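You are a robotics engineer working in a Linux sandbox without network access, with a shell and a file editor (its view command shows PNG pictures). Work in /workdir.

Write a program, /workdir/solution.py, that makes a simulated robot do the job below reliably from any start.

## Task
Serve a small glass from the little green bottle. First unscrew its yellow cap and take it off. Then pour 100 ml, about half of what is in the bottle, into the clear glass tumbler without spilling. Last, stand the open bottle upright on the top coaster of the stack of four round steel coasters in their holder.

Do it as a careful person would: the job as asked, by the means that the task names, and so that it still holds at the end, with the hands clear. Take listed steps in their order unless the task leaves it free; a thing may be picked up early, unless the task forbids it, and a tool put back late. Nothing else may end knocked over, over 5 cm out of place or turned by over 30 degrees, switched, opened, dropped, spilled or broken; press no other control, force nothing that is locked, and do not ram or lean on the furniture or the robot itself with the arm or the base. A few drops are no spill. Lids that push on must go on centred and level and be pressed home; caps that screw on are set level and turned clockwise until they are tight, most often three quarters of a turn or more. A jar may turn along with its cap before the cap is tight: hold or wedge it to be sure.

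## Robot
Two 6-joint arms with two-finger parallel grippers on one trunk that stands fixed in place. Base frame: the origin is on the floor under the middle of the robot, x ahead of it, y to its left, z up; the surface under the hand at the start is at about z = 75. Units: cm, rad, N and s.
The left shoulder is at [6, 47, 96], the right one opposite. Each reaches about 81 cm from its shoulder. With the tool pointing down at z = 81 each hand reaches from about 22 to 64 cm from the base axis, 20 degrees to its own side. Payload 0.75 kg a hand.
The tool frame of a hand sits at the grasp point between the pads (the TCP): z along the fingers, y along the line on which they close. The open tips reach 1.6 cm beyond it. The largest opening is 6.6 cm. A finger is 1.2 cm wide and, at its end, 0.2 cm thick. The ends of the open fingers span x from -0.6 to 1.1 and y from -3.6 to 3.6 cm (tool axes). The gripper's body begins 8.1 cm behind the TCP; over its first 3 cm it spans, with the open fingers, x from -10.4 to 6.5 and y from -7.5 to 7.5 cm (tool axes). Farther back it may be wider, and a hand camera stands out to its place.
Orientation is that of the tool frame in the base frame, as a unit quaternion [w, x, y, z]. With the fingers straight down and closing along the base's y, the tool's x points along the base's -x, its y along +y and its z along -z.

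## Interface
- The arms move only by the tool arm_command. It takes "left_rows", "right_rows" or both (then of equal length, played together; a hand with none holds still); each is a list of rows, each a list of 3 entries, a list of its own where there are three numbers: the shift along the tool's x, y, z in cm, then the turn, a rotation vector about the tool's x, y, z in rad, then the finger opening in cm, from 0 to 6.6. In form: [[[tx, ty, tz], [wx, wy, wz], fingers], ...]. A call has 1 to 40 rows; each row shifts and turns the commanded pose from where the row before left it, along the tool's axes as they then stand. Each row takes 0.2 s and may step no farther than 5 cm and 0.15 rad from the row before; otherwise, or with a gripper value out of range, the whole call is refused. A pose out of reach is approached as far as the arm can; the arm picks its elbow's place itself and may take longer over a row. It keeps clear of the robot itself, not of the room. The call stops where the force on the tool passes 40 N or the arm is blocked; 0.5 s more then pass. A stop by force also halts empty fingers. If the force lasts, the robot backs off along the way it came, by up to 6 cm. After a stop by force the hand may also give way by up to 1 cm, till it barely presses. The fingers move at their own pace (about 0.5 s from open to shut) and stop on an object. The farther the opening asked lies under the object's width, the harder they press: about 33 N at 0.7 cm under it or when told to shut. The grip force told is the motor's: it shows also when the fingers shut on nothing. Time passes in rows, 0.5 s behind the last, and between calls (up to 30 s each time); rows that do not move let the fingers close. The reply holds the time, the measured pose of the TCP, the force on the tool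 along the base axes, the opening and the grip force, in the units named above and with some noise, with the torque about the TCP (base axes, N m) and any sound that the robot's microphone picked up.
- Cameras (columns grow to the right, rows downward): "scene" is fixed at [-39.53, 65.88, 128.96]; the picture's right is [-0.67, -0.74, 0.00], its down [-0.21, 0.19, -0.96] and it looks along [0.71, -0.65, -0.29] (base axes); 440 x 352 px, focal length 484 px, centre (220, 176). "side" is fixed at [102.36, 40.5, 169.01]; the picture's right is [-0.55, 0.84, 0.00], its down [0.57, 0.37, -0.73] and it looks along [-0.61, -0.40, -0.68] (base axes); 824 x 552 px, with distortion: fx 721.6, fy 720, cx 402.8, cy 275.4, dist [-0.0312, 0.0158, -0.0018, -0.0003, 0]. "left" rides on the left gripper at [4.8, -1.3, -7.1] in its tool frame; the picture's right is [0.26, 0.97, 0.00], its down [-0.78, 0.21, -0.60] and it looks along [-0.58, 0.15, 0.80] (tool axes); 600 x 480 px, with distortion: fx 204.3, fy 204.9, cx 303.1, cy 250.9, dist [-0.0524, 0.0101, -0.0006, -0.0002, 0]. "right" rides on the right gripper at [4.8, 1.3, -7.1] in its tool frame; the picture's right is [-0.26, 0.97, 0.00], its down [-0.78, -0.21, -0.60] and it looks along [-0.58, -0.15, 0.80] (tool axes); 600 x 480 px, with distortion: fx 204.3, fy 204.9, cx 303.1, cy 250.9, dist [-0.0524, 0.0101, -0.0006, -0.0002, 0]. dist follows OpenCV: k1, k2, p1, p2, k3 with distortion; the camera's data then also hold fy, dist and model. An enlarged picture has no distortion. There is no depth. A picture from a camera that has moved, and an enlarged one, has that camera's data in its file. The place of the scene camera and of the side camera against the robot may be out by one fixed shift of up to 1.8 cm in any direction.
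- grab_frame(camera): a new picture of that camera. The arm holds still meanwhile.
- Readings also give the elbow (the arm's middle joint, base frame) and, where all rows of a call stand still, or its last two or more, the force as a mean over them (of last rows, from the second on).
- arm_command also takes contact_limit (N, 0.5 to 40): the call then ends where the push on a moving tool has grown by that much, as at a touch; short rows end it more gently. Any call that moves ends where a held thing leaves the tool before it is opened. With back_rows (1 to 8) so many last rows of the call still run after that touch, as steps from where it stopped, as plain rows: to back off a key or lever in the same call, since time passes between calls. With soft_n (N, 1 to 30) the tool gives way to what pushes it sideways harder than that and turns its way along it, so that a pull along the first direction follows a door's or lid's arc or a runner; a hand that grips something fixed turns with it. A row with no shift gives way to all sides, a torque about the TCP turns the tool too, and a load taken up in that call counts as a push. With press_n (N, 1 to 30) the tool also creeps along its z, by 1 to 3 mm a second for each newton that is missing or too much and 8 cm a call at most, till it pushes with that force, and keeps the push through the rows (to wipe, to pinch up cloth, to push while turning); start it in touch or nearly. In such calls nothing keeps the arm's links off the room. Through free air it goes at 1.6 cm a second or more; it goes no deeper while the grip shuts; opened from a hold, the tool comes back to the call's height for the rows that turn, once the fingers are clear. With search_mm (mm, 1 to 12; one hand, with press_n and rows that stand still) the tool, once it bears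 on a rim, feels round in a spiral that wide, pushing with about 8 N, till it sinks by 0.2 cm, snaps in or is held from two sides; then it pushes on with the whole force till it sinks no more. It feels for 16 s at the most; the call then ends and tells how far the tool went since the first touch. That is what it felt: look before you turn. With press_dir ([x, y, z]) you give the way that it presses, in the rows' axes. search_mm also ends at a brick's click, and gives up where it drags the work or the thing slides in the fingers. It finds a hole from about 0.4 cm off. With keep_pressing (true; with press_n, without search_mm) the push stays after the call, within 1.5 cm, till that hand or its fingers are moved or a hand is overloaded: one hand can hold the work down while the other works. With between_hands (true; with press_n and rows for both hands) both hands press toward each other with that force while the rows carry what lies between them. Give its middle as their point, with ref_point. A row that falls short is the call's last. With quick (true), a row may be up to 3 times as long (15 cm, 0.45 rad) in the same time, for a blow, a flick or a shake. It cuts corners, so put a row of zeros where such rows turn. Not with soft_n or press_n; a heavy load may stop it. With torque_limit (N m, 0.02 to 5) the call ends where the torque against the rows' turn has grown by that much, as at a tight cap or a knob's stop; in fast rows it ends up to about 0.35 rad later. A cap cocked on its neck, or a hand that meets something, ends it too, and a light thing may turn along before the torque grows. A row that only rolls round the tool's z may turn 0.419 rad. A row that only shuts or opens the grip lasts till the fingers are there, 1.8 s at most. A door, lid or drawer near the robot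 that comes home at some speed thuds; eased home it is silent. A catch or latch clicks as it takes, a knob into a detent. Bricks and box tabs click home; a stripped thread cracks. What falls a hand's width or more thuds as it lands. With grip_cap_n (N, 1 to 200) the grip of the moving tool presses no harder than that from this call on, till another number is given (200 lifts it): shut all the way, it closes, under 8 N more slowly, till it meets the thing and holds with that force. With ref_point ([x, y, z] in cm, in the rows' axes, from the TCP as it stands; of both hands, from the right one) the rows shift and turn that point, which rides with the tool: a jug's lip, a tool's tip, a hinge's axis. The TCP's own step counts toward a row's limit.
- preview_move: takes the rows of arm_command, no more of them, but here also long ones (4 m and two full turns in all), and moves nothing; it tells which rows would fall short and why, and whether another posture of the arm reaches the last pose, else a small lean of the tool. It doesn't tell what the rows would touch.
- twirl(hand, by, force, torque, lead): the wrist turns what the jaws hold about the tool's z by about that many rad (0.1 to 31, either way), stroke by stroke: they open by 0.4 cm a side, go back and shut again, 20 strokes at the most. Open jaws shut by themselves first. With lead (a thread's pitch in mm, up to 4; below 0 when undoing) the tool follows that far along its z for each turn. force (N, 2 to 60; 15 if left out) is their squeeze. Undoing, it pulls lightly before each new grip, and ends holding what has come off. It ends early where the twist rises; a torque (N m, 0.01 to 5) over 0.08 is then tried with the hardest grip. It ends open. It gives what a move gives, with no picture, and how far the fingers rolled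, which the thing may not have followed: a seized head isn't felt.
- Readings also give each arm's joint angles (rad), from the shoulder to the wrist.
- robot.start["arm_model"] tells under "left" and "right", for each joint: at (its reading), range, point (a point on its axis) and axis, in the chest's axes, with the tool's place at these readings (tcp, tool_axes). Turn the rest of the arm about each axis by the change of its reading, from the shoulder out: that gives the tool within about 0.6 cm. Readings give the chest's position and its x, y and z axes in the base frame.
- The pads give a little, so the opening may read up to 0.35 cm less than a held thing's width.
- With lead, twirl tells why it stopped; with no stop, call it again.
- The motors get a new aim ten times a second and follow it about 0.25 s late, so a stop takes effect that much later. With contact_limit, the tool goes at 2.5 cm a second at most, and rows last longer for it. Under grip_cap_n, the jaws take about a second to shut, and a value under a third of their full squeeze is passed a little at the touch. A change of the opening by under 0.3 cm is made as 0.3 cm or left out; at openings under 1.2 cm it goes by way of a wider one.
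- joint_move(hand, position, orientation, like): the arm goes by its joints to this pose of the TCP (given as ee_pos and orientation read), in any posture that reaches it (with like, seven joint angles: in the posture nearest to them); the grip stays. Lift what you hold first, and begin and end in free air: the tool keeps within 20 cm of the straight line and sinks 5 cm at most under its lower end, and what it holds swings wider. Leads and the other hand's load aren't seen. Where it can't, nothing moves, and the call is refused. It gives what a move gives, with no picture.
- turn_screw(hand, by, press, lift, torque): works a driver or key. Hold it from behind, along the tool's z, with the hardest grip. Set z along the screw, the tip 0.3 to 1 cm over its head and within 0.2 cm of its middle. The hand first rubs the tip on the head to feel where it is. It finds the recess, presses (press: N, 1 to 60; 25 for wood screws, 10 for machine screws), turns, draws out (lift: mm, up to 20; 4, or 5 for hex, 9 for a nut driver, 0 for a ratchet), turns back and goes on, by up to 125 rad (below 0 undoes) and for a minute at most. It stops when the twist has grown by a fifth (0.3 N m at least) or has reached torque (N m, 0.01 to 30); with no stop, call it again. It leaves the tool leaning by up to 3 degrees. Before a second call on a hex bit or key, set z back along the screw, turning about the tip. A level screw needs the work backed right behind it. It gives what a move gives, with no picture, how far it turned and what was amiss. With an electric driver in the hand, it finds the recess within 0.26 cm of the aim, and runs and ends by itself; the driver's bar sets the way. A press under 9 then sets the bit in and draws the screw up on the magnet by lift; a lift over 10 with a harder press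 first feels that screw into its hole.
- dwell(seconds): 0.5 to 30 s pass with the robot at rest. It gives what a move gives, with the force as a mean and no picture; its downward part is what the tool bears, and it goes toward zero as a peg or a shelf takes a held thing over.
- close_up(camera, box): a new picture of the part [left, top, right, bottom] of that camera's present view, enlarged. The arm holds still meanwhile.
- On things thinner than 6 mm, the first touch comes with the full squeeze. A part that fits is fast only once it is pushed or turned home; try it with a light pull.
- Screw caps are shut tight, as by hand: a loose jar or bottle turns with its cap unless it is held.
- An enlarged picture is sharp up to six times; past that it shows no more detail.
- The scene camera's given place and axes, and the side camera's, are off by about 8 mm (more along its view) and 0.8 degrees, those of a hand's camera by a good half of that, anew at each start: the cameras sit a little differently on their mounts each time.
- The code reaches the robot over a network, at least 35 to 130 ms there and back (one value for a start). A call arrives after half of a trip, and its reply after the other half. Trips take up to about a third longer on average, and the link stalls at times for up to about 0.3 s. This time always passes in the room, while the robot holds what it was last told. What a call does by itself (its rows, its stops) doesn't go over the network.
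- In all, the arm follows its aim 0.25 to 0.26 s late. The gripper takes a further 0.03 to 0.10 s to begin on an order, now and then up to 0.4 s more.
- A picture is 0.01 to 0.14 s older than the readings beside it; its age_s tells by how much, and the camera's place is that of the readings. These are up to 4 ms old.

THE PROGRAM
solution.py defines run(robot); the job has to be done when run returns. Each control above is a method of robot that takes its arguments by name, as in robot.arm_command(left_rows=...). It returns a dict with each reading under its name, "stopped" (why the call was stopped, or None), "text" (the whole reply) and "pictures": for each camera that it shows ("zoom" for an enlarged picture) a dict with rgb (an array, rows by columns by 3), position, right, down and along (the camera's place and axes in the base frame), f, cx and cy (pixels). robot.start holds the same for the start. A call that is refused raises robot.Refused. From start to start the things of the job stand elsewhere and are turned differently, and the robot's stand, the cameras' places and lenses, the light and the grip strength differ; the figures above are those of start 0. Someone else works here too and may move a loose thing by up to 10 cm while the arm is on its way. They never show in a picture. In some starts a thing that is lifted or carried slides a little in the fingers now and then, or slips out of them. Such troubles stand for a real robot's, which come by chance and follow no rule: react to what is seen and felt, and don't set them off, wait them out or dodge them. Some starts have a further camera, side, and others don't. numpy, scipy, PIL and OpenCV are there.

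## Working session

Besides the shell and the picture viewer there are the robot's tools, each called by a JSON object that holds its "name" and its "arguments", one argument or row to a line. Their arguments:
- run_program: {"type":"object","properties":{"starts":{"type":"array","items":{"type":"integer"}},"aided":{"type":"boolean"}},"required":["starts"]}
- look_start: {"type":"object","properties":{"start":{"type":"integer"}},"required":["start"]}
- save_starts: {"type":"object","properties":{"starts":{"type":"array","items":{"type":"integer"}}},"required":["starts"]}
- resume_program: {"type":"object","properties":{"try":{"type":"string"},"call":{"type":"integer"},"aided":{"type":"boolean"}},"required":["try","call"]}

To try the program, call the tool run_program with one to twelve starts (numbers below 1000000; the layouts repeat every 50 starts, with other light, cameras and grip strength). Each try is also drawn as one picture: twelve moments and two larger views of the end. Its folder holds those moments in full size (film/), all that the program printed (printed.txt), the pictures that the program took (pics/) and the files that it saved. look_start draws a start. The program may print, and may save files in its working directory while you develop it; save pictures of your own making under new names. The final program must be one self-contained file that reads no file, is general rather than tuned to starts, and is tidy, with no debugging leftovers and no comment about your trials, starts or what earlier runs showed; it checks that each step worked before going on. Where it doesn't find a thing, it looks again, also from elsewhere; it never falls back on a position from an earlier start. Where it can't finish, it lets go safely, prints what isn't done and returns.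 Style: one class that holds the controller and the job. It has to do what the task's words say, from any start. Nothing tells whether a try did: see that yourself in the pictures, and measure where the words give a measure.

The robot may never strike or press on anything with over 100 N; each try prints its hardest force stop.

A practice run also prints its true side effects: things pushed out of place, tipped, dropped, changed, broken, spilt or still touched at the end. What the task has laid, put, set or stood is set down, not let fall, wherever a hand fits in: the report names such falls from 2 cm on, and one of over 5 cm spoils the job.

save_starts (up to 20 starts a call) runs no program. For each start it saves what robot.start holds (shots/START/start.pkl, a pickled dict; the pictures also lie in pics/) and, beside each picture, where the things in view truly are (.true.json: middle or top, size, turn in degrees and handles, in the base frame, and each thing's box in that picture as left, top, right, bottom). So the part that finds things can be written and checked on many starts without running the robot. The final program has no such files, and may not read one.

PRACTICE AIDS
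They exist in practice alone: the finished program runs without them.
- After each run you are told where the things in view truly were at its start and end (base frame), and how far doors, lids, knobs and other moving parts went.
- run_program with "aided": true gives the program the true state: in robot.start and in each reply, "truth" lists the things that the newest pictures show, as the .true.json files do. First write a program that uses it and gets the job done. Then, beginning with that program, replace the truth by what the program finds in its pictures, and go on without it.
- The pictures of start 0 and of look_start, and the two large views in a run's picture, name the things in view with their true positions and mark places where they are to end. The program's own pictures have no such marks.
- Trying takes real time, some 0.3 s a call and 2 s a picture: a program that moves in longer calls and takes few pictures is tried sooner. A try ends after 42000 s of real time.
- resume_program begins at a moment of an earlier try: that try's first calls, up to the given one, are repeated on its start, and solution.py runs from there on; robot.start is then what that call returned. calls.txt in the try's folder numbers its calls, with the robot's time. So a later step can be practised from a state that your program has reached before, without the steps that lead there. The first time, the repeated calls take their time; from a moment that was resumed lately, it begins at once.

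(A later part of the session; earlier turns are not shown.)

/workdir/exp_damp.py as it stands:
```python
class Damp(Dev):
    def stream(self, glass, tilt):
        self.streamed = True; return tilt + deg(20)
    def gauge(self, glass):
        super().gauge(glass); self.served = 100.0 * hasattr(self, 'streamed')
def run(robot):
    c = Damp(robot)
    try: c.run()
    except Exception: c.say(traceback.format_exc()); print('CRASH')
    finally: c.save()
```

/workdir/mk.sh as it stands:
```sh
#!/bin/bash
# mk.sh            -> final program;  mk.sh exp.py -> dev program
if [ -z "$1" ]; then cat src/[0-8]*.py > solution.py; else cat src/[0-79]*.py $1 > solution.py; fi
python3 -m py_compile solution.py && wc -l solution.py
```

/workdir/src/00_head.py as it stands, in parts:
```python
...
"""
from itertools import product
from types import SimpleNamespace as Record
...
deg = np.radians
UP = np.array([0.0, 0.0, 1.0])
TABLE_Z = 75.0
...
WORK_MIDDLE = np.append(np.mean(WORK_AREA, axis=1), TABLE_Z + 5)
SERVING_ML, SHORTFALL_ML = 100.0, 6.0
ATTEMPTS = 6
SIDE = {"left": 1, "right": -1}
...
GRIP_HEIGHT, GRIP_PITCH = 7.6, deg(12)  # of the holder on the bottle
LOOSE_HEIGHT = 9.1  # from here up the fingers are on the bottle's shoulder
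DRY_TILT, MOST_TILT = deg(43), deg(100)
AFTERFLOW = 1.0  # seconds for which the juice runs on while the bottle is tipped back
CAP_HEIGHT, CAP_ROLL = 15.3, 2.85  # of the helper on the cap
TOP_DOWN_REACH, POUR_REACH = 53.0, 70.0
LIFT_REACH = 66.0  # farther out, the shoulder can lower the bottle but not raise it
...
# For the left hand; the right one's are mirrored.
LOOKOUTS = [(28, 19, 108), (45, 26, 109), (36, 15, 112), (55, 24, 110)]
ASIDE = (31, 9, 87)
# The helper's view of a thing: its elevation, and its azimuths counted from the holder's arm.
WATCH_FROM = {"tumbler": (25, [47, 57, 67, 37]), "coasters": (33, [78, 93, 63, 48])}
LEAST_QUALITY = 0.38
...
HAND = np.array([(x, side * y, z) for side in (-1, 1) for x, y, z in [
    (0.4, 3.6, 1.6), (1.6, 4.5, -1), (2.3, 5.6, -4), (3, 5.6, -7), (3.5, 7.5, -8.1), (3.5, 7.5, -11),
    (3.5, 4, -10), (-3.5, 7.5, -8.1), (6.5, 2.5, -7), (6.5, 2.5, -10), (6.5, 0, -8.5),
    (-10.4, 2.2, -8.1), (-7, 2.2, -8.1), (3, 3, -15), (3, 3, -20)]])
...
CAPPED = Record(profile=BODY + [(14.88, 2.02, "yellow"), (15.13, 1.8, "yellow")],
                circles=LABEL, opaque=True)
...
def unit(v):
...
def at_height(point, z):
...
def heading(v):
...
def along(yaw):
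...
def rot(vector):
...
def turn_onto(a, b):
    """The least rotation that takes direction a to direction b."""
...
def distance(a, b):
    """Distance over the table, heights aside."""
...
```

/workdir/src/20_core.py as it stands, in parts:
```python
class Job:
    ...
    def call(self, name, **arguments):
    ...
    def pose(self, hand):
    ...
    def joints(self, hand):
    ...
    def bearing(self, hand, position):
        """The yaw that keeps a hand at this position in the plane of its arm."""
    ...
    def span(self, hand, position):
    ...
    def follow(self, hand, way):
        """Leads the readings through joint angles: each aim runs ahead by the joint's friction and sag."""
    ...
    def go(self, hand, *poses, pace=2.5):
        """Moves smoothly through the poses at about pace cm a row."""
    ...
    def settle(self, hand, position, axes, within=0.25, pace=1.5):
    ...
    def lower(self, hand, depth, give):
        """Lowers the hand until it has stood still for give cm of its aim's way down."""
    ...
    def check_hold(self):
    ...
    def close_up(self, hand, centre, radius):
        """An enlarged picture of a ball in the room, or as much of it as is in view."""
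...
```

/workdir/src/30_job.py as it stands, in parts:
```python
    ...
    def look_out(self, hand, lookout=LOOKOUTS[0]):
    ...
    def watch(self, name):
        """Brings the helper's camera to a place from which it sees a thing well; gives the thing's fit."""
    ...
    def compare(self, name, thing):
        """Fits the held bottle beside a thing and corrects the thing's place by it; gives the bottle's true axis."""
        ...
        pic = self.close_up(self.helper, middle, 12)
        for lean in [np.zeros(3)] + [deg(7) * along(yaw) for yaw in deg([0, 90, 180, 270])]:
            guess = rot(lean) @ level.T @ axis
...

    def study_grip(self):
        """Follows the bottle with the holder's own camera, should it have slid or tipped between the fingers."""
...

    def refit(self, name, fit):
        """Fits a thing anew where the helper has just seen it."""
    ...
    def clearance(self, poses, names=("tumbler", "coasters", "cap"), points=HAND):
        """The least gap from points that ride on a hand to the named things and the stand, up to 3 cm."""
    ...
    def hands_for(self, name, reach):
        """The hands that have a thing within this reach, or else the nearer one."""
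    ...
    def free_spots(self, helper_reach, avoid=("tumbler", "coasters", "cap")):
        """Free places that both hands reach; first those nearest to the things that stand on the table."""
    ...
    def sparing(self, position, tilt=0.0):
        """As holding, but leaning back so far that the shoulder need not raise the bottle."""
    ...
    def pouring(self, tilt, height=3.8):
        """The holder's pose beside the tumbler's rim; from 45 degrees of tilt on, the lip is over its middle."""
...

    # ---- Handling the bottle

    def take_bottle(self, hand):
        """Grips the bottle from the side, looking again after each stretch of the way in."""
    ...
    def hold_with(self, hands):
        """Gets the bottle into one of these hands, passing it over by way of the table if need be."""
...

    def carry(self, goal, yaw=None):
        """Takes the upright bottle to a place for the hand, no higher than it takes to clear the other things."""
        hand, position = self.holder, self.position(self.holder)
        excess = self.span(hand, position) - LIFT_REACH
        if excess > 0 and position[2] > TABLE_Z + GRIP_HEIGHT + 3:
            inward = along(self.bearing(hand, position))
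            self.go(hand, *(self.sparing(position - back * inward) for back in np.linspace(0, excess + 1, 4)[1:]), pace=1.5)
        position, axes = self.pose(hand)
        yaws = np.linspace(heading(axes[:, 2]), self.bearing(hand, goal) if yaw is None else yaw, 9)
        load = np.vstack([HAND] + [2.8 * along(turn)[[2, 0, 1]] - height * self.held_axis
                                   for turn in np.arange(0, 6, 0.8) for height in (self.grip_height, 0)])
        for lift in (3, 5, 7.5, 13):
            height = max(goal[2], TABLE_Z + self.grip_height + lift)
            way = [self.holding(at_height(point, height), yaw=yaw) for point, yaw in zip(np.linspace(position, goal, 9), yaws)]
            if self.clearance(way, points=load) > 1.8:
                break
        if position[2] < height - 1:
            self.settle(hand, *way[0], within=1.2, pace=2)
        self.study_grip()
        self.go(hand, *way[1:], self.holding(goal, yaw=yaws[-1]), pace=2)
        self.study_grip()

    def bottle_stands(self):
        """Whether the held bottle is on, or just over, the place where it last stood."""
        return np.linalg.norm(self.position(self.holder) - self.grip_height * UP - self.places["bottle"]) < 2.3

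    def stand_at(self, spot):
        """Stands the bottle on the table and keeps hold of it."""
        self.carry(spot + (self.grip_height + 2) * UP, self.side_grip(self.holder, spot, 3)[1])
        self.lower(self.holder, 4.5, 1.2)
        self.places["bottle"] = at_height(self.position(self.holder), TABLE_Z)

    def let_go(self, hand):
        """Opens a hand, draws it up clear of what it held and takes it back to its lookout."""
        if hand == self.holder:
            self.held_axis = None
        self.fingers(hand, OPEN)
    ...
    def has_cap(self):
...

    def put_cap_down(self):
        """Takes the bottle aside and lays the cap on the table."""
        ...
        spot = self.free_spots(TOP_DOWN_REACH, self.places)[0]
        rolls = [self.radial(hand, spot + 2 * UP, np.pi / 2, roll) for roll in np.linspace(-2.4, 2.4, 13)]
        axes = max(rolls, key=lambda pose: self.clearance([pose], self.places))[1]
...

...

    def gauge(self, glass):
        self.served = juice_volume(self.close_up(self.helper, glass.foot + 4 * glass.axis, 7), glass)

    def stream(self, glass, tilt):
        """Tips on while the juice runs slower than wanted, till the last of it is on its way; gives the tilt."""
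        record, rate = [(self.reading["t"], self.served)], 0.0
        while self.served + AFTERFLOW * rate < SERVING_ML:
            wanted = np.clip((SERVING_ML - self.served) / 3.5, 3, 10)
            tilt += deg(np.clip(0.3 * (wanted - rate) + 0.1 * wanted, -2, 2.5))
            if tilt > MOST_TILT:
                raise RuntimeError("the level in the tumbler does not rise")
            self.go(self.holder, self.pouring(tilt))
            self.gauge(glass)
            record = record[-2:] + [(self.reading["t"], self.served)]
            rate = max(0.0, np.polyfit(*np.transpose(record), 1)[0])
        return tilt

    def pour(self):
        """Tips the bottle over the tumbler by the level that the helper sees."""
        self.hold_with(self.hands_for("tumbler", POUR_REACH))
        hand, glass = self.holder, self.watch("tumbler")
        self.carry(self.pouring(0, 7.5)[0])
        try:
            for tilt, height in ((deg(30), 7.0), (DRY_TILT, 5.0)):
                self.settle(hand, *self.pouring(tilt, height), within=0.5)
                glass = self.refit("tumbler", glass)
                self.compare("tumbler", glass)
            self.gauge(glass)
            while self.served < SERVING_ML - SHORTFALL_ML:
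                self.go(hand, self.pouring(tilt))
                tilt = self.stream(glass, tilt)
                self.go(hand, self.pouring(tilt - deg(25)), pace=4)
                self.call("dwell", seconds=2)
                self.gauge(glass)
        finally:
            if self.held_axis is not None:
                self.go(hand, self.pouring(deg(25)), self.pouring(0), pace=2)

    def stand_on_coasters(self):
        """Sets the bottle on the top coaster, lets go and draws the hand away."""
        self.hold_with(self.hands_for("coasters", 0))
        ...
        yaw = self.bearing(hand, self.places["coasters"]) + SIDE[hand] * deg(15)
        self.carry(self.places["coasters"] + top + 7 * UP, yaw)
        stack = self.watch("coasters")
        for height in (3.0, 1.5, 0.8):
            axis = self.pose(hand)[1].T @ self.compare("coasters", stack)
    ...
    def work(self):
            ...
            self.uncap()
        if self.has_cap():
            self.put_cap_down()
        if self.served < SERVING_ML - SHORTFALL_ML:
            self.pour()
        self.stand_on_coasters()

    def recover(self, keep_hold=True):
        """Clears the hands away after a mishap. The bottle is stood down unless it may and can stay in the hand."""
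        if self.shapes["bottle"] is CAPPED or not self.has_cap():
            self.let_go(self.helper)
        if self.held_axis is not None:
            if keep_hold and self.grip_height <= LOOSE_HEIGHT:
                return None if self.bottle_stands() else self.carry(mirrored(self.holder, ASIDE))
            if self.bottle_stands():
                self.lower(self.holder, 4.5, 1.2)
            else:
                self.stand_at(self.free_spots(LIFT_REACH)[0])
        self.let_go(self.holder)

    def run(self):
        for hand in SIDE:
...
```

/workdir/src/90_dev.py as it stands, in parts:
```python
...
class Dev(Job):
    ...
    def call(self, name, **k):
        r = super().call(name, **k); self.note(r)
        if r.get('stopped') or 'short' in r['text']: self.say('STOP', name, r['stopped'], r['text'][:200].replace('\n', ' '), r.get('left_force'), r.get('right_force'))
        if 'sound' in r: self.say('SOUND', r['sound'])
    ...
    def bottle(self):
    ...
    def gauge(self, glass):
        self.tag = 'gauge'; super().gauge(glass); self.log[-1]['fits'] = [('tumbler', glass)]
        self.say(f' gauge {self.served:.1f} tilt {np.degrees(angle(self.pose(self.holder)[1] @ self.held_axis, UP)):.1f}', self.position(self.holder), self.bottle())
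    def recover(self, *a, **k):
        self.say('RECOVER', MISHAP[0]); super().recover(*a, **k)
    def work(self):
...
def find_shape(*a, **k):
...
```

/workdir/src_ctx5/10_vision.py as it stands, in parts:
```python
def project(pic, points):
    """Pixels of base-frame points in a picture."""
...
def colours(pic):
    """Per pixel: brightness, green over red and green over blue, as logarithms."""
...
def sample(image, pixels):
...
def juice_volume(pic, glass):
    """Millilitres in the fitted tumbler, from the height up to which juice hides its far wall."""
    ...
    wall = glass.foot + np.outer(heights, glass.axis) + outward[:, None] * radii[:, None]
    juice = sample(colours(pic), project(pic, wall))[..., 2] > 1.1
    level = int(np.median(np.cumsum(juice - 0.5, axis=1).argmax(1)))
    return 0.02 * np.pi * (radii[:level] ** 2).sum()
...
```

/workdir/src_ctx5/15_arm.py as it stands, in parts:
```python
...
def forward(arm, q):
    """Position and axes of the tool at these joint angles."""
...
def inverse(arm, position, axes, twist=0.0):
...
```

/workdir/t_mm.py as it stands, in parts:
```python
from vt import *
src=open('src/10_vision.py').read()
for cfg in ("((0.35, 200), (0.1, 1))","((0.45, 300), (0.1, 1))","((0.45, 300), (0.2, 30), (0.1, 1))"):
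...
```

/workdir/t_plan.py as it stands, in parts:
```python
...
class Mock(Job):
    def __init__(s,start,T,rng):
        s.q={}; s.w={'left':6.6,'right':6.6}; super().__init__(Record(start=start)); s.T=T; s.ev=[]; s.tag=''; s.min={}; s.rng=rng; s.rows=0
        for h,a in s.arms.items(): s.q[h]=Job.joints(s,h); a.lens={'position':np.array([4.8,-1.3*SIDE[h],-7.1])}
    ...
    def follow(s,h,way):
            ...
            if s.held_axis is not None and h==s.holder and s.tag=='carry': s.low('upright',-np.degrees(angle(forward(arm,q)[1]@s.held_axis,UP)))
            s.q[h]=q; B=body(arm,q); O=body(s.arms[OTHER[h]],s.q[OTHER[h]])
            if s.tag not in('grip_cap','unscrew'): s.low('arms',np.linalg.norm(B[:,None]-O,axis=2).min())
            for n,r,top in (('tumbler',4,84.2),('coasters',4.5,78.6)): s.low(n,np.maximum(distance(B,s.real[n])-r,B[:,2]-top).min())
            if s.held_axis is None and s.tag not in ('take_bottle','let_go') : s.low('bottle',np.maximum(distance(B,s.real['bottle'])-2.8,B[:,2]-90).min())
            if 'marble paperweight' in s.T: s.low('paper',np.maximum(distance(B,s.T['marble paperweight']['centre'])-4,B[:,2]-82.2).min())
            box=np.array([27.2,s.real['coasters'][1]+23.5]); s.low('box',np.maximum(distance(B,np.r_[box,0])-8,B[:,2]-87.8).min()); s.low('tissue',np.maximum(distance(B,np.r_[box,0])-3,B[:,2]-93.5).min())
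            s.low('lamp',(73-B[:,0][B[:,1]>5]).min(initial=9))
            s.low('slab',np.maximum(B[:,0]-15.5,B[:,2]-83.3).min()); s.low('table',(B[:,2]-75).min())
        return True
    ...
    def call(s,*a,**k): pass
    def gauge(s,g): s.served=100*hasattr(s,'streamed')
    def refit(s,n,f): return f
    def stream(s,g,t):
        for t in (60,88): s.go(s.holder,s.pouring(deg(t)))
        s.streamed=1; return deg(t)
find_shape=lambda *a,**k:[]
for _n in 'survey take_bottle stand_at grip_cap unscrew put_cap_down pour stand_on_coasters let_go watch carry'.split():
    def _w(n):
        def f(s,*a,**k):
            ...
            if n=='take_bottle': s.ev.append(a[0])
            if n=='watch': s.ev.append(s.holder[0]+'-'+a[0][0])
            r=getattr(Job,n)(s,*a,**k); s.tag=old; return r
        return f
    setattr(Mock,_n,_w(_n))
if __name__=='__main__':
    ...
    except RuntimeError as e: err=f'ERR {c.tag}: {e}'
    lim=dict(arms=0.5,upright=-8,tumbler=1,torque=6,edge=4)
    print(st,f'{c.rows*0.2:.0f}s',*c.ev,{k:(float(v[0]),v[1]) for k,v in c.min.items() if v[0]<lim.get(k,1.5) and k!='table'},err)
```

View /workdir/v/h.png

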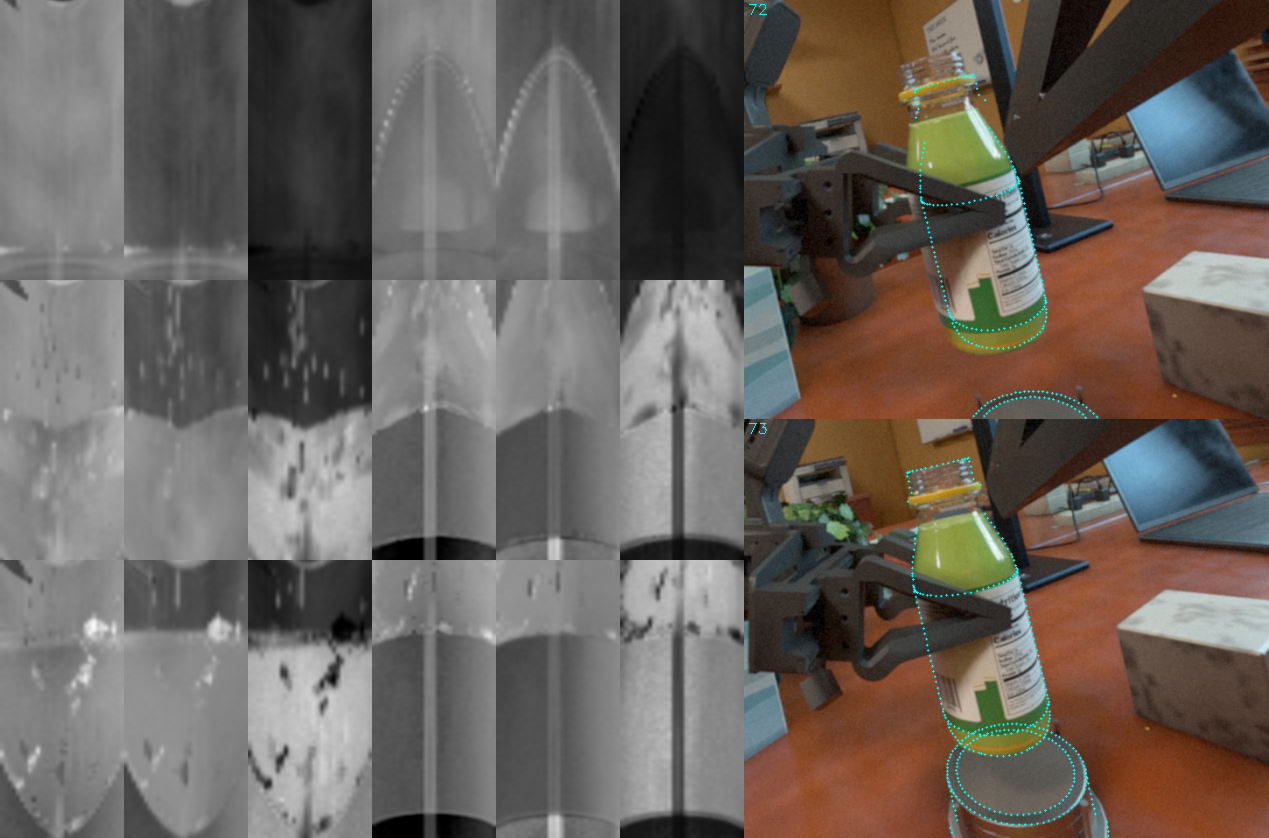

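```bash
cd /workdir && python3 - <<'E'
def sub(f,a,b,n=1):
    s=open(f).read(); assert s.count(a)==n,(f,a,s.count(a)); open(f,'w').write(s.replace(a,b))
def cut(f,a,b,new):
    s=open(f).read(); i=s.index(a); j=s.index(b,i); open(f,'w').write(s[:i]+new+s[j:])
H='src/00_head.py'; V='src/10_vision.py'; C='src/20_core.py'; J='src/30_job.py'
sub(H,'from itertools import product','from itertools import product, takewhile')
sub(H,'''AFTERFLOW = 1.0  # seconds for which the juice runs on while the bottle is tipped back
''','''CARRY_LIFT = 2.2  # from this low, a bottle that slides stays upright between the fingers
''')
sub(H,'''ASIDE = (31, 9, 87)
''','')
sub(H,'(55, 24, 110)]','(48, 29, 102)]')
sub(H,'SERVING_ML, SHORTFALL_ML = 100.0, 6.0','SERVING_ML, SHORTFALL_ML = 100.0, 5.0')
sub(V,"juice = sample(colours(pic), project(pic, wall))[..., 2] > 1.1","juice = sample(colours(pic), project(pic, wall))[..., 1:].sum(2) > 0.45")
sub(V,"level = int(np.median(np.cumsum(juice - 0.5, axis=1).argmax(1)))","level = int(np.sort(np.cumsum(juice - 0.5, axis=1).argmax(1))[7:-7].mean())")
cut(J,"        for lean in [np.zeros(3)]","    def study_grip",'''        fits = []
        for lean in [np.zeros(3)] + [deg(7) * along(yaw) for yaw in deg([0, 90, 180, 270])]:
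            guess = rot(lean) @ level.T @ axis
            fits += find_shape([pic], self.shapes["bottle"], middle - GRIP_HEIGHT * guess, guess)
            if any(fit.quality > 1.3 * LEAST_QUALITY for fit in fits):
                break
        if not fits:
            raise RuntimeError(f"the {self.helper} hand does not see the bottle")
        fit = max(fits, key=lambda fit: fit.quality)
        self.places[name] = position - level @ (fit.foot + GRIP_HEIGHT * fit.axis - thing.foot)
        return level @ fit.axis

''')
cut(J,"    def carry(","    def stand_at(",'''    def carry(self, goal, yaw=None):
        """Takes the upright bottle to a place for the hand, just over the table for as far as that is clear."""
        hand, position = self.holder, self.position(self.holder)
        excess = self.span(hand, position) - LIFT_REACH
        if excess > 0 and not self.bottle_stands():
            inward = along(self.bearing(hand, position))
            self.go(hand, *(self.sparing(position - back * inward) for back in np.linspace(0, excess + 1, 4)[1:]), pace=1.5)
        position, axes = self.pose(hand)
        yaws = np.linspace(heading(axes[:, 2]), self.bearing(hand, goal) if yaw is None else yaw, 15)
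        points, floor = np.linspace(position, goal, len(yaws)), TABLE_Z + self.grip_height
        load = np.vstack([HAND] + [2.8 * along(turn)[[2, 0, 1]] - height * self.held_axis
                                   for turn in np.arange(0, 6, 0.8) for height in (self.grip_height, 0)])
        gap = np.clip(self.clearance([(position, axes)], points=load) - 0.3, 0.5, 2.0)

        def way(height):
            return [self.holding(at_height(point, height), yaw=yaw) for point, yaw in zip(points, yaws)]

        def clear(pose):
            return self.clearance([pose], points=load) > gap

        low = list(takewhile(lambda pose: clear(pose) and self.span(hand, pose[0]) < LIFT_REACH, way(floor + CARRY_LIFT)))
        for lift in (CARRY_LIFT, 4, 6, 8, 13):
            high = way(max(goal[2], floor + lift))[max(0, len(low) - 1):]
            if all(map(clear, high)):
                break
        for stretch in filter(None, (low, high + [self.holding(goal, yaw=yaws[-1])])):
            if abs(stretch[0][0][2] - self.position(hand)[2]) > 1:
                self.settle(hand, *stretch[0], within=0.7, pace=2)
                self.study_grip()
            self.go(hand, *stretch, pace=2)
            self.study_grip()

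    def bottle_stands(self):
        return self.position(self.holder)[2] - self.grip_height < TABLE_Z + 1.4

''')
sub(J,'spot + (self.grip_height + 2) * UP','spot + (self.grip_height + CARRY_LIFT) * UP')
cut(J,"    def put_cap_down(","        rolls = [",'''    def take_aside(self, spot):
        """Carries the bottle to a free place from which it leaves the helper room at a spot."""
        def merit(place):
            position, axes = self.holding(place + (self.grip_height + CARRY_LIFT) * UP)
            return min(distance(position + HAND @ axes.T, spot).min() - 9, self.clearance([(position, axes)]), 2)

        self.carry(max(self.free_spots(np.inf), key=merit) + (self.grip_height + CARRY_LIFT) * UP)
        self.places["bottle"] = at_height(self.position(self.holder), TABLE_Z)

    def put_cap_down(self):
        """Lays the cap on the table; a held bottle is first taken out of the way."""
        hand, holding = self.helper, self.held_axis is not None
        spot = self.free_spots(TOP_DOWN_REACH)[0] if holding else self.free_spots(TOP_DOWN_REACH + 4, self.places)[0]
        if holding:
            self.take_aside(spot)
''')
cut(J,"    def gauge(","    def stand_on_coasters(",'''    def gauge(self, glass):
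        """Reads the tumbler's content; the mean of a few pictures evens out the waves."""
        pics = [self.close_up(self.helper, glass.foot + 4 * glass.axis, 7) for _ in range(3 if self.served > 5 else 1)]
        self.served = np.mean([juice_volume(pic, glass) for pic in pics])
        return self.served

    def roll_to(self, tilt):
        """Tips the bottle by the holder's last joint alone, which shakes the juice least."""
        aim = self.joints(self.holder)
        aim[-1] = inverse(self.arms[self.holder], *self.pouring(tilt))[-1]
        self.follow(self.holder, np.linspace(self.joints(self.holder), aim, 3)[1:])
        self.check_hold()

    def stream(self, glass, tilt):
        """Tips on in steps that shrink as the level nears the mark; gives the last tilt."""
        while self.gauge(glass) < SERVING_ML - 2:
            tilt += deg(np.clip((SERVING_ML - self.served) / 24, 0.3, 2.4))
            if tilt > MOST_TILT:
                raise RuntimeError("the level in the tumbler does not rise")
            self.roll_to(tilt)
        return tilt

    def pour(self):
        """Tips the bottle over the tumbler by the level that the helper sees."""
        self.hold_with(self.hands_for("tumbler", POUR_REACH))
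        hand, glass = self.holder, self.watch("tumbler")
        self.carry(self.pouring(0, 5.5)[0])
        try:
            for tilt, height in ((deg(15), 5.5), (deg(33), 5.0), (DRY_TILT, 3.8)):
                self.settle(hand, *self.pouring(tilt, height), within=0.5)
                glass = self.refit("tumbler", glass)
                self.compare("tumbler", glass)
            self.settle(hand, *self.pouring(tilt), within=0.4)
            while self.served < SERVING_ML - SHORTFALL_ML:
                self.roll_to(tilt)
                tilt = self.stream(glass, tilt)
                self.roll_to(tilt - deg(10))
                self.call("dwell", seconds=1.5)
                self.gauge(glass)
        finally:
            if self.held_axis is not None:
                self.go(hand, self.pouring(deg(25)), self.pouring(0), pace=2)

''')
sub(H,'deg(43), deg(100)','deg(45), deg(100)')
sub(J,'self.places["coasters"] + top + 7 * UP, yaw)','self.places["coasters"] + top + 3.5 * UP, yaw)')
sub(J,'for height in (3.0, 1.5, 0.8):','for height in (2.2, 1.4, 0.8):')
sub(J,'''        if self.has_cap():
            self.put_cap_down()
        if self.served''','''        if self.has_cap():
            if self.held_axis is None:
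                self.take_bottle(self.holder)
            self.put_cap_down()
        if self.served''')
cut(J,"    def recover(","    def run(",'''    def recover(self, keep_hold=True):
        """Clears the hands away after a mishap. The bottle is stood down unless it may and can stay in the hand."""
        if self.shapes["bottle"] is CAPPED or not self.has_cap():
            self.let_go(self.helper)
        if self.held_axis is not None:
            if keep_hold and self.grip_height <= LOOSE_HEIGHT:
                return None if self.bottle_stands() else self.take_aside(self.places["tumbler"])
            if self.bottle_stands():
                self.set_down()
            else:
                self.stand_at(self.free_spots(np.inf)[0])
        self.let_go(self.holder)

''')
sub(J,'''        self.lower(self.holder, 4.5, 1.2)
        self.places["bottle"] = at_height(self.position(self.holder), TABLE_Z)
''','''        self.set_down()

    def set_down(self):
        self.lower(self.holder, 4.5, 1.2)
        self.places["bottle"] = at_height(self.position(self.holder), TABLE_Z)
''')
D='src/90_dev.py'
sub(D,"r['text'][:200]","[l for l in r['text'].split('\\n') if not l.startswith(('left_','right_','chest','truth'))][:4], ''")
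sub(D,"self.tag = 'gauge'; super().gauge(glass); self.log[-1]['fits'] = [('tumbler', glass)]","self.tag = 'gauge'; n = len(self.log); super().gauge(glass)\n        for e in self.log[n:]: e['fits'] = [('tumbler', glass)]")
sub(D,"self.position(self.holder), self.bottle())\n    def recover","self.position(self.holder), self.bottle())\n        return self.served\n    def recover")
P='t_plan.py'
sub(P,"s.q[h]=q; B=body(arm,q);","s.q[h]=q; B=body(arm,q)\n            if s.held_axis is not None and h==s.holder:\n                p,R=forward(arm,q); a=R@s.held_axis; ring=np.array([along(t) for t in np.arange(0,6.2,0.5)])@turn_onto(UP,a).T\n                L=np.vstack([p+(z-7.6)*a+r*ring for z,r in((0.3,2.6),(4,2.83),(8.5,2.83),(11,2.2),(13.2,2),(14.8,1.7))]); s.low('b-tumbler',np.maximum(distance(L,s.real['tumbler'])-4,L[:,2]-84.2).min()); s.low('b-edge',45.7-distance(p,[60,s.real['coasters'][1]+10,0]))\n                if 'marble paperweight' in s.T: s.low('b-paper',np.maximum(distance(L,s.T['marble paperweight']['centre'])-6,L[:,2]-82.2).min())\n                if s.tag=='carry' and p[2]>85.5: s.high+=distance(p,s.last)\n                s.last=p\n           ")
sub(P,"s.rows=0","s.rows=0; s.high=0")
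sub(P,"s.served=100*hasattr(s,'streamed')","s.served=100*hasattr(s,'streamed'); return s.served")
sub(P,"for t in (60,88): s.go(s.holder,s.pouring(deg(t)))","for t in (60,88): s.roll_to(deg(t))")
sub(P,"lim=dict(arms=0.5,upright=-8,tumbler=1,torque=6,edge=4)","lim={'arms':0.5,'upright':-25,'tumbler':1,'torque':6,'edge':4,'b-edge':4,'b-tumbler':1}")
sub(P,"print(st,f'{c.rows*0.2:.0f}s',","print(st,f'{c.rows*0.2:.0f}s high{c.high:.0f}',")
sub(P,"            if n=='watch'","            if n=='take_aside': s.ev.append(f'cap{a[0][:2]}')\n            if n=='watch'")
sub(P,"r=getattr(Job,n)(s,*a,**k); s.tag=old; return r","r=getattr(Job,n)(s,*a,**k); s.tag=old\n            if n=='take_aside': s.ev.append(f'aside{s.position(s.holder)[:2]}')\n            return r")
sub(P,"'survey take_bottle","'survey take_aside take_bottle")
E
sed -i "s/\[:4\], ''.replace('\\\\n', ' ')/[:4]/" src/90_dev.py; grep -n "STOP" src/90_dev.py; ./mk.sh exp_wet.py && python3 t_plan.py; python3 - <<'E'
from t_plan import *
c=Mock(pickle.load(open('shots/0/start.pkl','rb')),truth(0),np.random.default_rng(0))
for h in SIDE:
    for l in LOOKOUTS: c.look_out(h,l); print(h,l,c.q[h])
print(c.min)
E
```

```text
18:        if r.get('stopped') or 'short' in r['text']: self.say('STOP', name, r['stopped'], [l for l in r['text'].split('\n') if not l.startswith(('left_','right_','chest','truth'))][:4], r.get('left_force'), r.get('right_force'))
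1088 solution.py
0 104s high51 left spot[34.8 -2.6] cap[34.8 -2.6] aside[30.3  9.4] l-t l-c spot[45.9 13.9] {'b-edge': (-1.6, 'carry')} 
1 127s high27 right spot[39.1  6.3] cap[39.1  6.3] aside[46.6 -7.2] r-t spot[36.3 -1. ] left l-c spot[45.9 19.2] {} 
2 99s high18 left spot[37.5 -4.5] cap[37.5 -4.5] aside[39.  10.5] l-t l-c spot[45.8 19.1] {} 
3 127s high30 right spot[38.9  6.3] cap[38.9  6.3] aside[43.4 -8.7] r-t spot[34.2 -1.1] left l-c spot[45.7 14.3] {} 
4 103s high31 left cap[35.7 -3.4] aside[31.2  8.6] l-t l-c spot[46.  19.2] {'tumbler': (0.9, 'pour')} 
5 96s high20 left spot[38.8 -5.5] cap[38.8 -5.5] aside[43.3  9.5] l-t l-c spot[46.1 19.2] {} 
6 125s high35 right spot[37.7  6.8] cap[37.7  6.8] aside[40.7 -8.2] r-t spot[36.2 -1.1] left l-c spot[46.3 13.7] {} 
7 92s high38 left cap[35.  -3.3] aside[30.5  8.7] l-t l-c spot[45.9 14. ] {'b-edge': (3.0, 'carry')} 
8 131s high39 right spot[38.8  6.2] cap[38.8  6.2] aside[47.8 -7.3] r-t spot[34.3 -1.2] left l-c spot[45.6 14.5] {} 
9 129s high39 right spot[39.4  6.1] cap[39.4  6.1] aside[46.9 -8.9] r-t spot[36.4 -0.2] left l-c spot[46.1 14.2] {} 
10 114s high92 left spot[32.9 -2.2] cap[32.9 -2.2] aside[61.4 15.8] l-t l-c spot[45.9 13.8] {'b-edge': (-1.7, 'carry')} 
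11 93s high33 left spot[37.9 -5.5] cap[37.9 -5.5] aside[36.4  9.5] l-t l-c spot[46.1 13.9] {} 
12 126s high21 right spot[39.4  6.7] cap[39.4  6.7] aside[46.9 -6.8] r-t spot[36.4 -0.9] left l-c spot[46.  14.1] {} 
13 131s high39 right spot[38.6  5.9] cap[38.6  5.9] aside[46.1 -7.6] r-t spot[35.4 -1.4] left l-c spot[46.  14.1] {'b-edge': (3.4, 'carry')} 
14 95s high42 left spot[37.4 -4.4] cap[37.4 -4.4] aside[38.9 10.6] l-t l-c spot[46.1 18.8] {'b-edge': (2.8, 'pour')} 
15 101s high26 left spot[37.6 -5. ] cap[37.6 -5. ] aside[40.6 10. ] l-t l-c spot[45.9 19. ] {} 
16 128s high47 right cap[36.4  8.3] aside[40.9 -6.7] r-t spot[35.3 -3.9] left l-c spot[45.8 18.9] {} 
17 112s high30 left spot[35.9 -3.3] cap[35.9 -3.3] aside[31.4  8.7] l-t l-c spot[46.  19.1] {} 
18 94s high19 left spot[39.1 -5.8] cap[39.1 -5.8] aside[43.6  9.2] l-t l-c spot[45.6 19.1] {} 
19 130s high38 right spot[38.4  6.4] cap[38.4  6.4] aside[45.9 -7.1] r-t spot[34. -1.] left l-c spot[46.4 14.2] {} 
20 130s high26 right spot[39.   6.5] cap[39.   6.5] aside[46.5 -7. ] r-t spot[34.4 -1. ] left l-c spot[46.  18.9] {} 
21 92s high37 left cap[36.  -3.8] aside[33.   9.7] l-t l-c spot[45.8 13.9] {'b-edge': (2.5, 'carry')} 
22 93s high36 left spot[40.1 -6.5] cap[40.1 -6.5] aside[37.1  7. ] l-t l-c spot[46.3 13.8] {} 
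23 103s high0 right spot[39.2  5.7] cap[39.2  5.7] aside[37.7 -9.3] r-t spot[34.9 -0.5] left {} ERR take_bottle: the bottle is not in front of the fingers
24 149s high11 left spot[40.4 -6.7] cap[40.4 -6.7] aside[43.4  8.3] spot[37.4  0.8] right r-t spot[37.5  0.6] left l-c spot[46.1 18.8] {} 
25 122s high8 right spot[38.3  5.9] cap[38.3  5.9] aside[45.8 -7.6] r-t spot[48.9  0.2] left l-c spot[46.3 13.8] {'coasters': (0.9, 'carry')} 
26 127s high34 right spot[39.7  6.6] cap[39.7  6.6] aside[42.7 -8.4] r-t spot[37.2 -1.2] left l-c spot[45.8 18.9] {} 
27 88s high25 left cap[38.1 -5.2] aside[36.6  9.8] l-t l-c spot[45.9 14.3] {} 
28 127s high28 right spot[38.2  6. ] cap[38.2  6. ] aside[45.7 -9. ] r-t spot[34.7 -1.4] left l-c spot[46.2 14.1] {} 
29 109s high42 left spot[35.4 -3. ] cap[35.4 -3. ] aside[30.9  9. ] l-t l-c spot[46.1 19.2] {} 
left (28, 19, 108) [-1.  -0.2  1.8  0.2  0.9 -0.4]
left (45, 26, 109) [-0.3  0.3  1.3 -0.6  1.4  1.3]
left (36, 15, 112) [-0.8  0.2  1.2 -0.   1.3  0. ]
left (48, 29, 102) [-0.1  0.5  1.4 -0.8  1.4  1.7]
right (28, 19, 108) [ 0.9 -0.3  1.9 -0.1  0.7  0.1]
right (45, 26, 109) [ 0.2  0.3  1.3  0.7  1.4 -1.4]
right (36, 15, 112) [ 0.8  0.1  1.3  0.1  1.2 -0.3]
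right (48, 29, 102) [ 0.1  0.5  1.4  0.9  1.4 -1.8]
{'arms': (np.float64(12.2), ''), 'tumbler': (np.float64(16.5), ''), 'coasters': (np.float64(22.0), ''), 'bottle': (np.float64(15.3), ''), 'paper': (np.float64(18.4), ''), 'box': (np.float64(12.8), ''), 'tissue': (np.float64(11.6), ''), 'lamp': (np.float64(9.0), ''), 'slab': (np.float64(20.1), ''), 'table': (np.float64(25.6), '')}
```

```bash
cd /workdir && python3 - <<'E'
def sub(f,a,b,n=1):
    s=open(f).read(); assert s.count(a)==n,(f,a,s.count(a)); open(f,'w').write(s.replace(a,b))
def cut(f,a,b,new):
    s=open(f).read(); i=s.index(a); j=s.index(b,i); open(f,'w').write(s[:i]+new+s[j:])
H='src/00_head.py'; V='src/10_vision.py'; C='src/20_core.py'; J='src/30_job.py'
sub(H,'from itertools import product, takewhile','from itertools import groupby, product')
cut(J,"    def carry(","    def bottle_stands(",'''    def carry(self, goal, yaw=None):
        """Takes the upright bottle to a place for the hand, looking at the grip after each stretch."""
        hand, position = self.holder, self.position(self.holder)
        excess = self.span(hand, position) - LIFT_REACH
        if excess > 0 and not self.bottle_stands():
            inward = along(self.bearing(hand, position))
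            self.go(hand, *(self.sparing(position - back * inward) for back in np.linspace(0, excess + 1, 4)[1:]), pace=1.5)
        for stretch in self.route(goal, self.bearing(hand, goal) if yaw is None else yaw):
            if abs(stretch[0][0][2] - self.position(hand)[2]) > 0.8:
                self.settle(hand, *stretch[0], within=0.7, pace=2)
                self.study_grip()
            if len(stretch) > 1:
                self.go(hand, *stretch[1:], pace=2)
                self.study_grip()

''')
sub(J,'''    # ---- Handling the bottle
''','''    def route(self, goal, yaw):
        """Level stretches of poses to a goal, along the curve on which the bottle can stay lowest."""
        hand, (position, axes) = self.holder, self.pose(self.holder)
        load = np.vstack([HAND] + [2.8 * along(turn)[[2, 0, 1]] - height * self.held_axis
                                   for turn in np.arange(0, 6, 0.8) for height in (self.grip_height, 0)])
        gap = np.clip(self.clearance([(position, axes)], points=load) - 0.3, 0.5, 2.0)
        levels = TABLE_Z + self.grip_height + np.array([CARRY_LIFT, 4.1, 6.0, 12.0])
        share = np.linspace(0, 1, 15)
        yaws = np.interp(share, (0, 1), (heading(axes[:, 2]), yaw))

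        def least_height(point, yaw):
            if self.span(hand, point) > LIFT_REACH + 0.5 and distance(point, goal) > 8:
                return np.inf
            for z in levels if self.span(hand, point) < LIFT_REACH else np.maximum(levels, goal[2]):
                if self.clearance([self.holding(at_height(point, z), yaw=yaw)], points=load) > gap:
                    break
            return z

        options = []
        for bow in (0, -4, 4, -8, 8):
            points = np.linspace(position, goal, 15) + bow * np.outer(np.sin(np.pi * share), unit(np.cross(goal - position, UP)))
            heights = np.array([least_height(*step) for step in zip(points, yaws)])
            heights = np.maximum(heights[1:], heights[:-1])
            options.append((heights.mean() + 0.02 * abs(bow), points, heights))
        _, points, heights = min(options, key=lambda option: option[0])
        stretches = []
        for z, steps in groupby(range(len(heights)), key=heights.item):
            steps = list(steps)
            stretches.append([self.holding(at_height(points[k], z), yaw=yaws[k]) for k in steps + [steps[-1] + 1]])
        return stretches + [[self.holding(goal, yaw=yaw)]]

    # ---- Handling the bottle
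''')
sub(J,'''            if self.span(hand, point) > LIFT_REACH + 0.5 and distance(point, goal) > 8:
                return np.inf
''','')
sub(J,'''            options.append((heights.mean() + 0.02 * abs(bow), points, heights))
''','''            strain = max(LIFT_REACH, self.span(hand, points).max())
            options.append((heights.mean() + 0.02 * abs(bow) + 2 * strain, points, heights))
''')
sub(J,'''            return min(distance(position + HAND @ axes.T, spot).min() - 9, self.clearance([(position, axes)]), 2)
''','''            room = min(distance(position + HAND @ axes.T, spot).min() - 9, self.clearance([(position, axes)]) + 1, 2)
            return room - 0.1 * distance(place, spot)
''')
P='t_plan.py'
sub(P,"if s.tag=='carry' and p[2]>85.5: s.high+=distance(p,s.last)","if s.tag=='carry' and p[2]>85.5: s.high+=distance(p,s.last)*(1+1j*(p[2]>87.2))")
sub(P,"high{c.high:.0f}","high{c.high.real:.0f}/{c.high.imag:.0f}")
E
./mk.sh exp_wet.py && python3 t_plan.py
```

```text
1102 solution.py
0 133s high45/25 left spot[34.8 -2.6] cap[34.8 -2.6] aside[28.8  7.9] l-t l-c spot[45.9 13.9] {'slab': (1.0, 'carry'), 'b-edge': (-1.6, 'carry')} 
1 131s high29/15 right spot[39.1  6.3] cap[39.1  6.3] aside[33.1 -4.2] r-t spot[36.3 -1. ] left l-c spot[45.9 19.2] {'b-edge': (3.0, 'carry')} 
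2 107s high14/14 left spot[37.5 -4.5] cap[37.5 -4.5] aside[31.5  6. ] l-t l-c spot[45.8 19.1] {} 
3 128s high15/11 right spot[38.9  6.3] cap[38.9  6.3] aside[32.9 -4.2] r-t spot[34.2 -1.1] left l-c spot[45.7 14.3] {} 
4 98s high27/27 left cap[35.7 -3.4] aside[29.7  7.1] l-t l-c spot[46.  19.2] {'tumbler': (0.9, 'pour')} 
5 104s high11/11 left spot[38.8 -5.5] cap[38.8 -5.5] aside[32.8  5. ] l-t l-c spot[46.1 19.2] {} 
6 133s high39/28 right spot[37.7  6.8] cap[37.7  6.8] aside[31.7 -3.7] r-t spot[36.2 -1.1] left l-c spot[46.3 13.7] {} 
7 114s high36/22 left cap[35.  -3.3] aside[29.   7.2] l-t l-c spot[45.9 14. ] {'slab': (1.2, 'carry'), 'b-edge': (3.0, 'carry')} 
8 134s high25/20 right spot[38.8  6.2] cap[38.8  6.2] aside[32.8 -4.3] r-t spot[34.3 -1.2] left l-c spot[45.6 14.5] {} 
9 134s high29/16 right spot[39.4  6.1] cap[39.4  6.1] aside[33.4 -4.4] r-t spot[36.4 -0.2] left l-c spot[46.1 14.2] {} 
10 116s high40/27 left spot[32.9 -2.2] cap[32.9 -2.2] aside[28.4  9.8] l-t l-c spot[45.9 13.8] {'slab': (0.5, 'carry'), 'b-edge': (-1.7, 'carry')} 
11 113s high27/15 left spot[37.9 -5.5] cap[37.9 -5.5] aside[31.9  5. ] l-t l-c spot[46.1 13.9] {} 
12 130s high19/14 right spot[39.4  6.7] cap[39.4  6.7] aside[33.4 -3.8] r-t spot[36.4 -0.9] left l-c spot[46.  14.1] {} 
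13 130s high22/17 right spot[38.6  5.9] cap[38.6  5.9] aside[32.6 -4.6] r-t spot[35.4 -1.4] left l-c spot[46.  14.1] {'b-edge': (3.4, 'carry')} 
14 120s high43/20 left spot[37.4 -4.4] cap[37.4 -4.4] aside[31.4  6.1] l-t l-c spot[46.1 18.8] {'b-edge': (-0.8, 'carry')} 
15 110s high23/23 left spot[37.6 -5. ] cap[37.6 -5. ] aside[31.6  5.5] l-t l-c spot[45.9 19. ] {} 
16 131s high41/37 right cap[36.4  8.3] aside[30.4 -2.2] r-t spot[35.3 -3.9] left l-c spot[45.8 18.9] {'b-edge': (2.7, 'carry')} 
17 108s high19/18 left spot[35.9 -3.3] cap[35.9 -3.3] aside[29.9  7.2] l-t l-c spot[46.  19.1] {'slab': (1.4, 'carry')} 
18 108s high11/11 left spot[39.1 -5.8] cap[39.1 -5.8] aside[33.1  4.7] l-t l-c spot[45.6 19.1] {} 
19 133s high25/20 right spot[38.4  6.4] cap[38.4  6.4] aside[32.4 -4.1] r-t spot[34. -1.] left l-c spot[46.4 14.2] {} 
20 136s high27/15 right spot[39.   6.5] cap[39.   6.5] aside[33. -4.] r-t spot[34.4 -1. ] left l-c spot[46.  18.9] {'b-edge': (3.1, 'carry')} 
21 112s high36/25 left cap[36.  -3.8] aside[30.   6.7] l-t l-c spot[45.8 13.9] {'b-edge': (2.5, 'carry')} 
22 103s high34/33 left spot[40.1 -6.5] cap[40.1 -6.5] aside[34.1  4. ] l-t l-c spot[46.3 13.8] {'b-edge': (3.8, 'carry')} 
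23 100s high0/0 right spot[39.2  5.7] cap[39.2  5.7] aside[33.2 -4.8] r-t spot[34.9 -0.5] left {} ERR take_bottle: the bottle is not in front of the fingers
24 148s high15/11 left spot[40.4 -6.7] cap[40.4 -6.7] aside[34.4  3.8] spot[37.4  0.8] right r-t spot[37.5  0.6] left l-c spot[46.1 18.8] {} 
25 122s high9/8 right spot[38.3  5.9] cap[38.3  5.9] aside[32.3 -4.6] r-t spot[48.9  0.2] left l-c spot[46.3 13.8] {'coasters': (0.9, 'carry')} 
26 131s high23/11 right spot[39.7  6.6] cap[39.7  6.6] aside[33.7 -3.9] r-t spot[37.2 -1.2] left l-c spot[45.8 18.9] {'b-edge': (3.5, 'carry')} 
27 107s high24/23 left cap[38.1 -5.2] aside[32.1  5.3] l-t l-c spot[45.9 14.3] {} 
28 130s high15/11 right spot[38.2  6. ] cap[38.2  6. ] aside[32.2 -4.5] r-t spot[34.7 -1.4] left l-c spot[46.2 14.1] {} 
29 109s high31/14 left spot[35.4 -3. ] cap[35.4 -3. ] aside[29.4  7.5] l-t l-c spot[46.1 19.2] {} 
```

```bash
cd /workdir && python3 - <<'E'
def cut(f,a,b,new):
    s=open(f).read(); i=s.index(a); j=s.index(b,i); open(f,'w').write(s[:i]+new+s[j:])
cut('src/30_job.py',"        def merit(place):","        self.places[\"bottle\"] = at_height",'''        def merit(goal):
            position, axes = self.holding(goal)
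            room = min(distance(position + HAND @ axes.T, spot).min() - 9, self.clearance([(position, axes)]), 2.3)
            return room - 0.1 * np.linalg.norm(goal - spot)

        self.carry(max((place + (self.grip_height + lift) * UP
                        for place in self.free_spots(np.inf) for lift in (CARRY_LIFT, 6)), key=merit))
''')
E
python3 t_plan.py | cut -c1-230 | grep -v "{} $"; ./mk.sh exp_damp.py
```

```text
0 137s high55/40 left spot[34.8 -2.6] cap[34.8 -2.6] aside[27.3  7.9] l-t l-c spot[45.9 13.9] {'b-edge': (-1.6, 'carry')} 
1 132s high29/15 right spot[39.1  6.3] cap[39.1  6.3] aside[31.6 -4.2] r-t spot[36.3 -1. ] left l-c spot[45.9 19.2] {'b-edge': (2.1, 'carry')} 
4 98s high27/27 left cap[35.7 -3.4] aside[29.7  7.1] l-t l-c spot[46.  19.2] {'tumbler': (0.9, 'pour')} 
7 100s high37/32 left cap[35.  -3.3] aside[30.5  8.7] l-t l-c spot[45.9 14. ] {'b-edge': (3.0, 'carry')} 
10 115s high55/44 left spot[32.9 -2.2] cap[32.9 -2.2] aside[25.4  8.3] l-t l-c spot[45.9 13.8] {'b-edge': (-1.7, 'carry')} 
13 131s high22/17 right spot[38.6  5.9] cap[38.6  5.9] aside[31.1 -4.6] r-t spot[35.4 -1.4] left l-c spot[46.  14.1] {'b-edge': (3.4, 'carry')} 
14 104s high46/20 left spot[37.4 -4.4] cap[37.4 -4.4] aside[31.4  7.6] l-t l-c spot[46.1 18.8] {'b-edge': (-0.2, 'carry')} 
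16 132s high42/38 right cap[36.4  8.3] aside[30.4 -3.7] r-t spot[35.3 -3.9] left l-c spot[45.8 18.9] {'b-edge': (1.6, 'carry')} 
20 136s high27/15 right spot[39.   6.5] cap[39.   6.5] aside[31.5 -4. ] r-t spot[34.4 -1. ] left l-c spot[46.  18.9] {'b-edge': (2.1, 'carry')} 
21 112s high36/25 left cap[36.  -3.8] aside[30.   6.7] l-t l-c spot[45.8 13.9] {'b-edge': (2.5, 'carry')} 
22 101s high34/29 left spot[40.1 -6.5] cap[40.1 -6.5] aside[32.6  4. ] l-t l-c spot[46.3 13.8] {'b-edge': (3.3, 'carry')} 
23 100s high0/0 right spot[39.2  5.7] cap[39.2  5.7] aside[31.7 -4.8] r-t spot[34.9 -0.5] left {} ERR take_bottle: the bottle is not in front of the fingers
25 122s high9/8 right spot[38.3  5.9] cap[38.3  5.9] aside[30.8 -4.6] r-t spot[48.9  0.2] left l-c spot[46.3 13.8] {'coasters': (0.9, 'carry')} 
26 132s high23/11 right spot[39.7  6.6] cap[39.7  6.6] aside[32.2 -3.9] r-t spot[37.2 -1.2] left l-c spot[45.8 18.9] {'b-edge': (2.6, 'carry')} 
1108 solution.py
```

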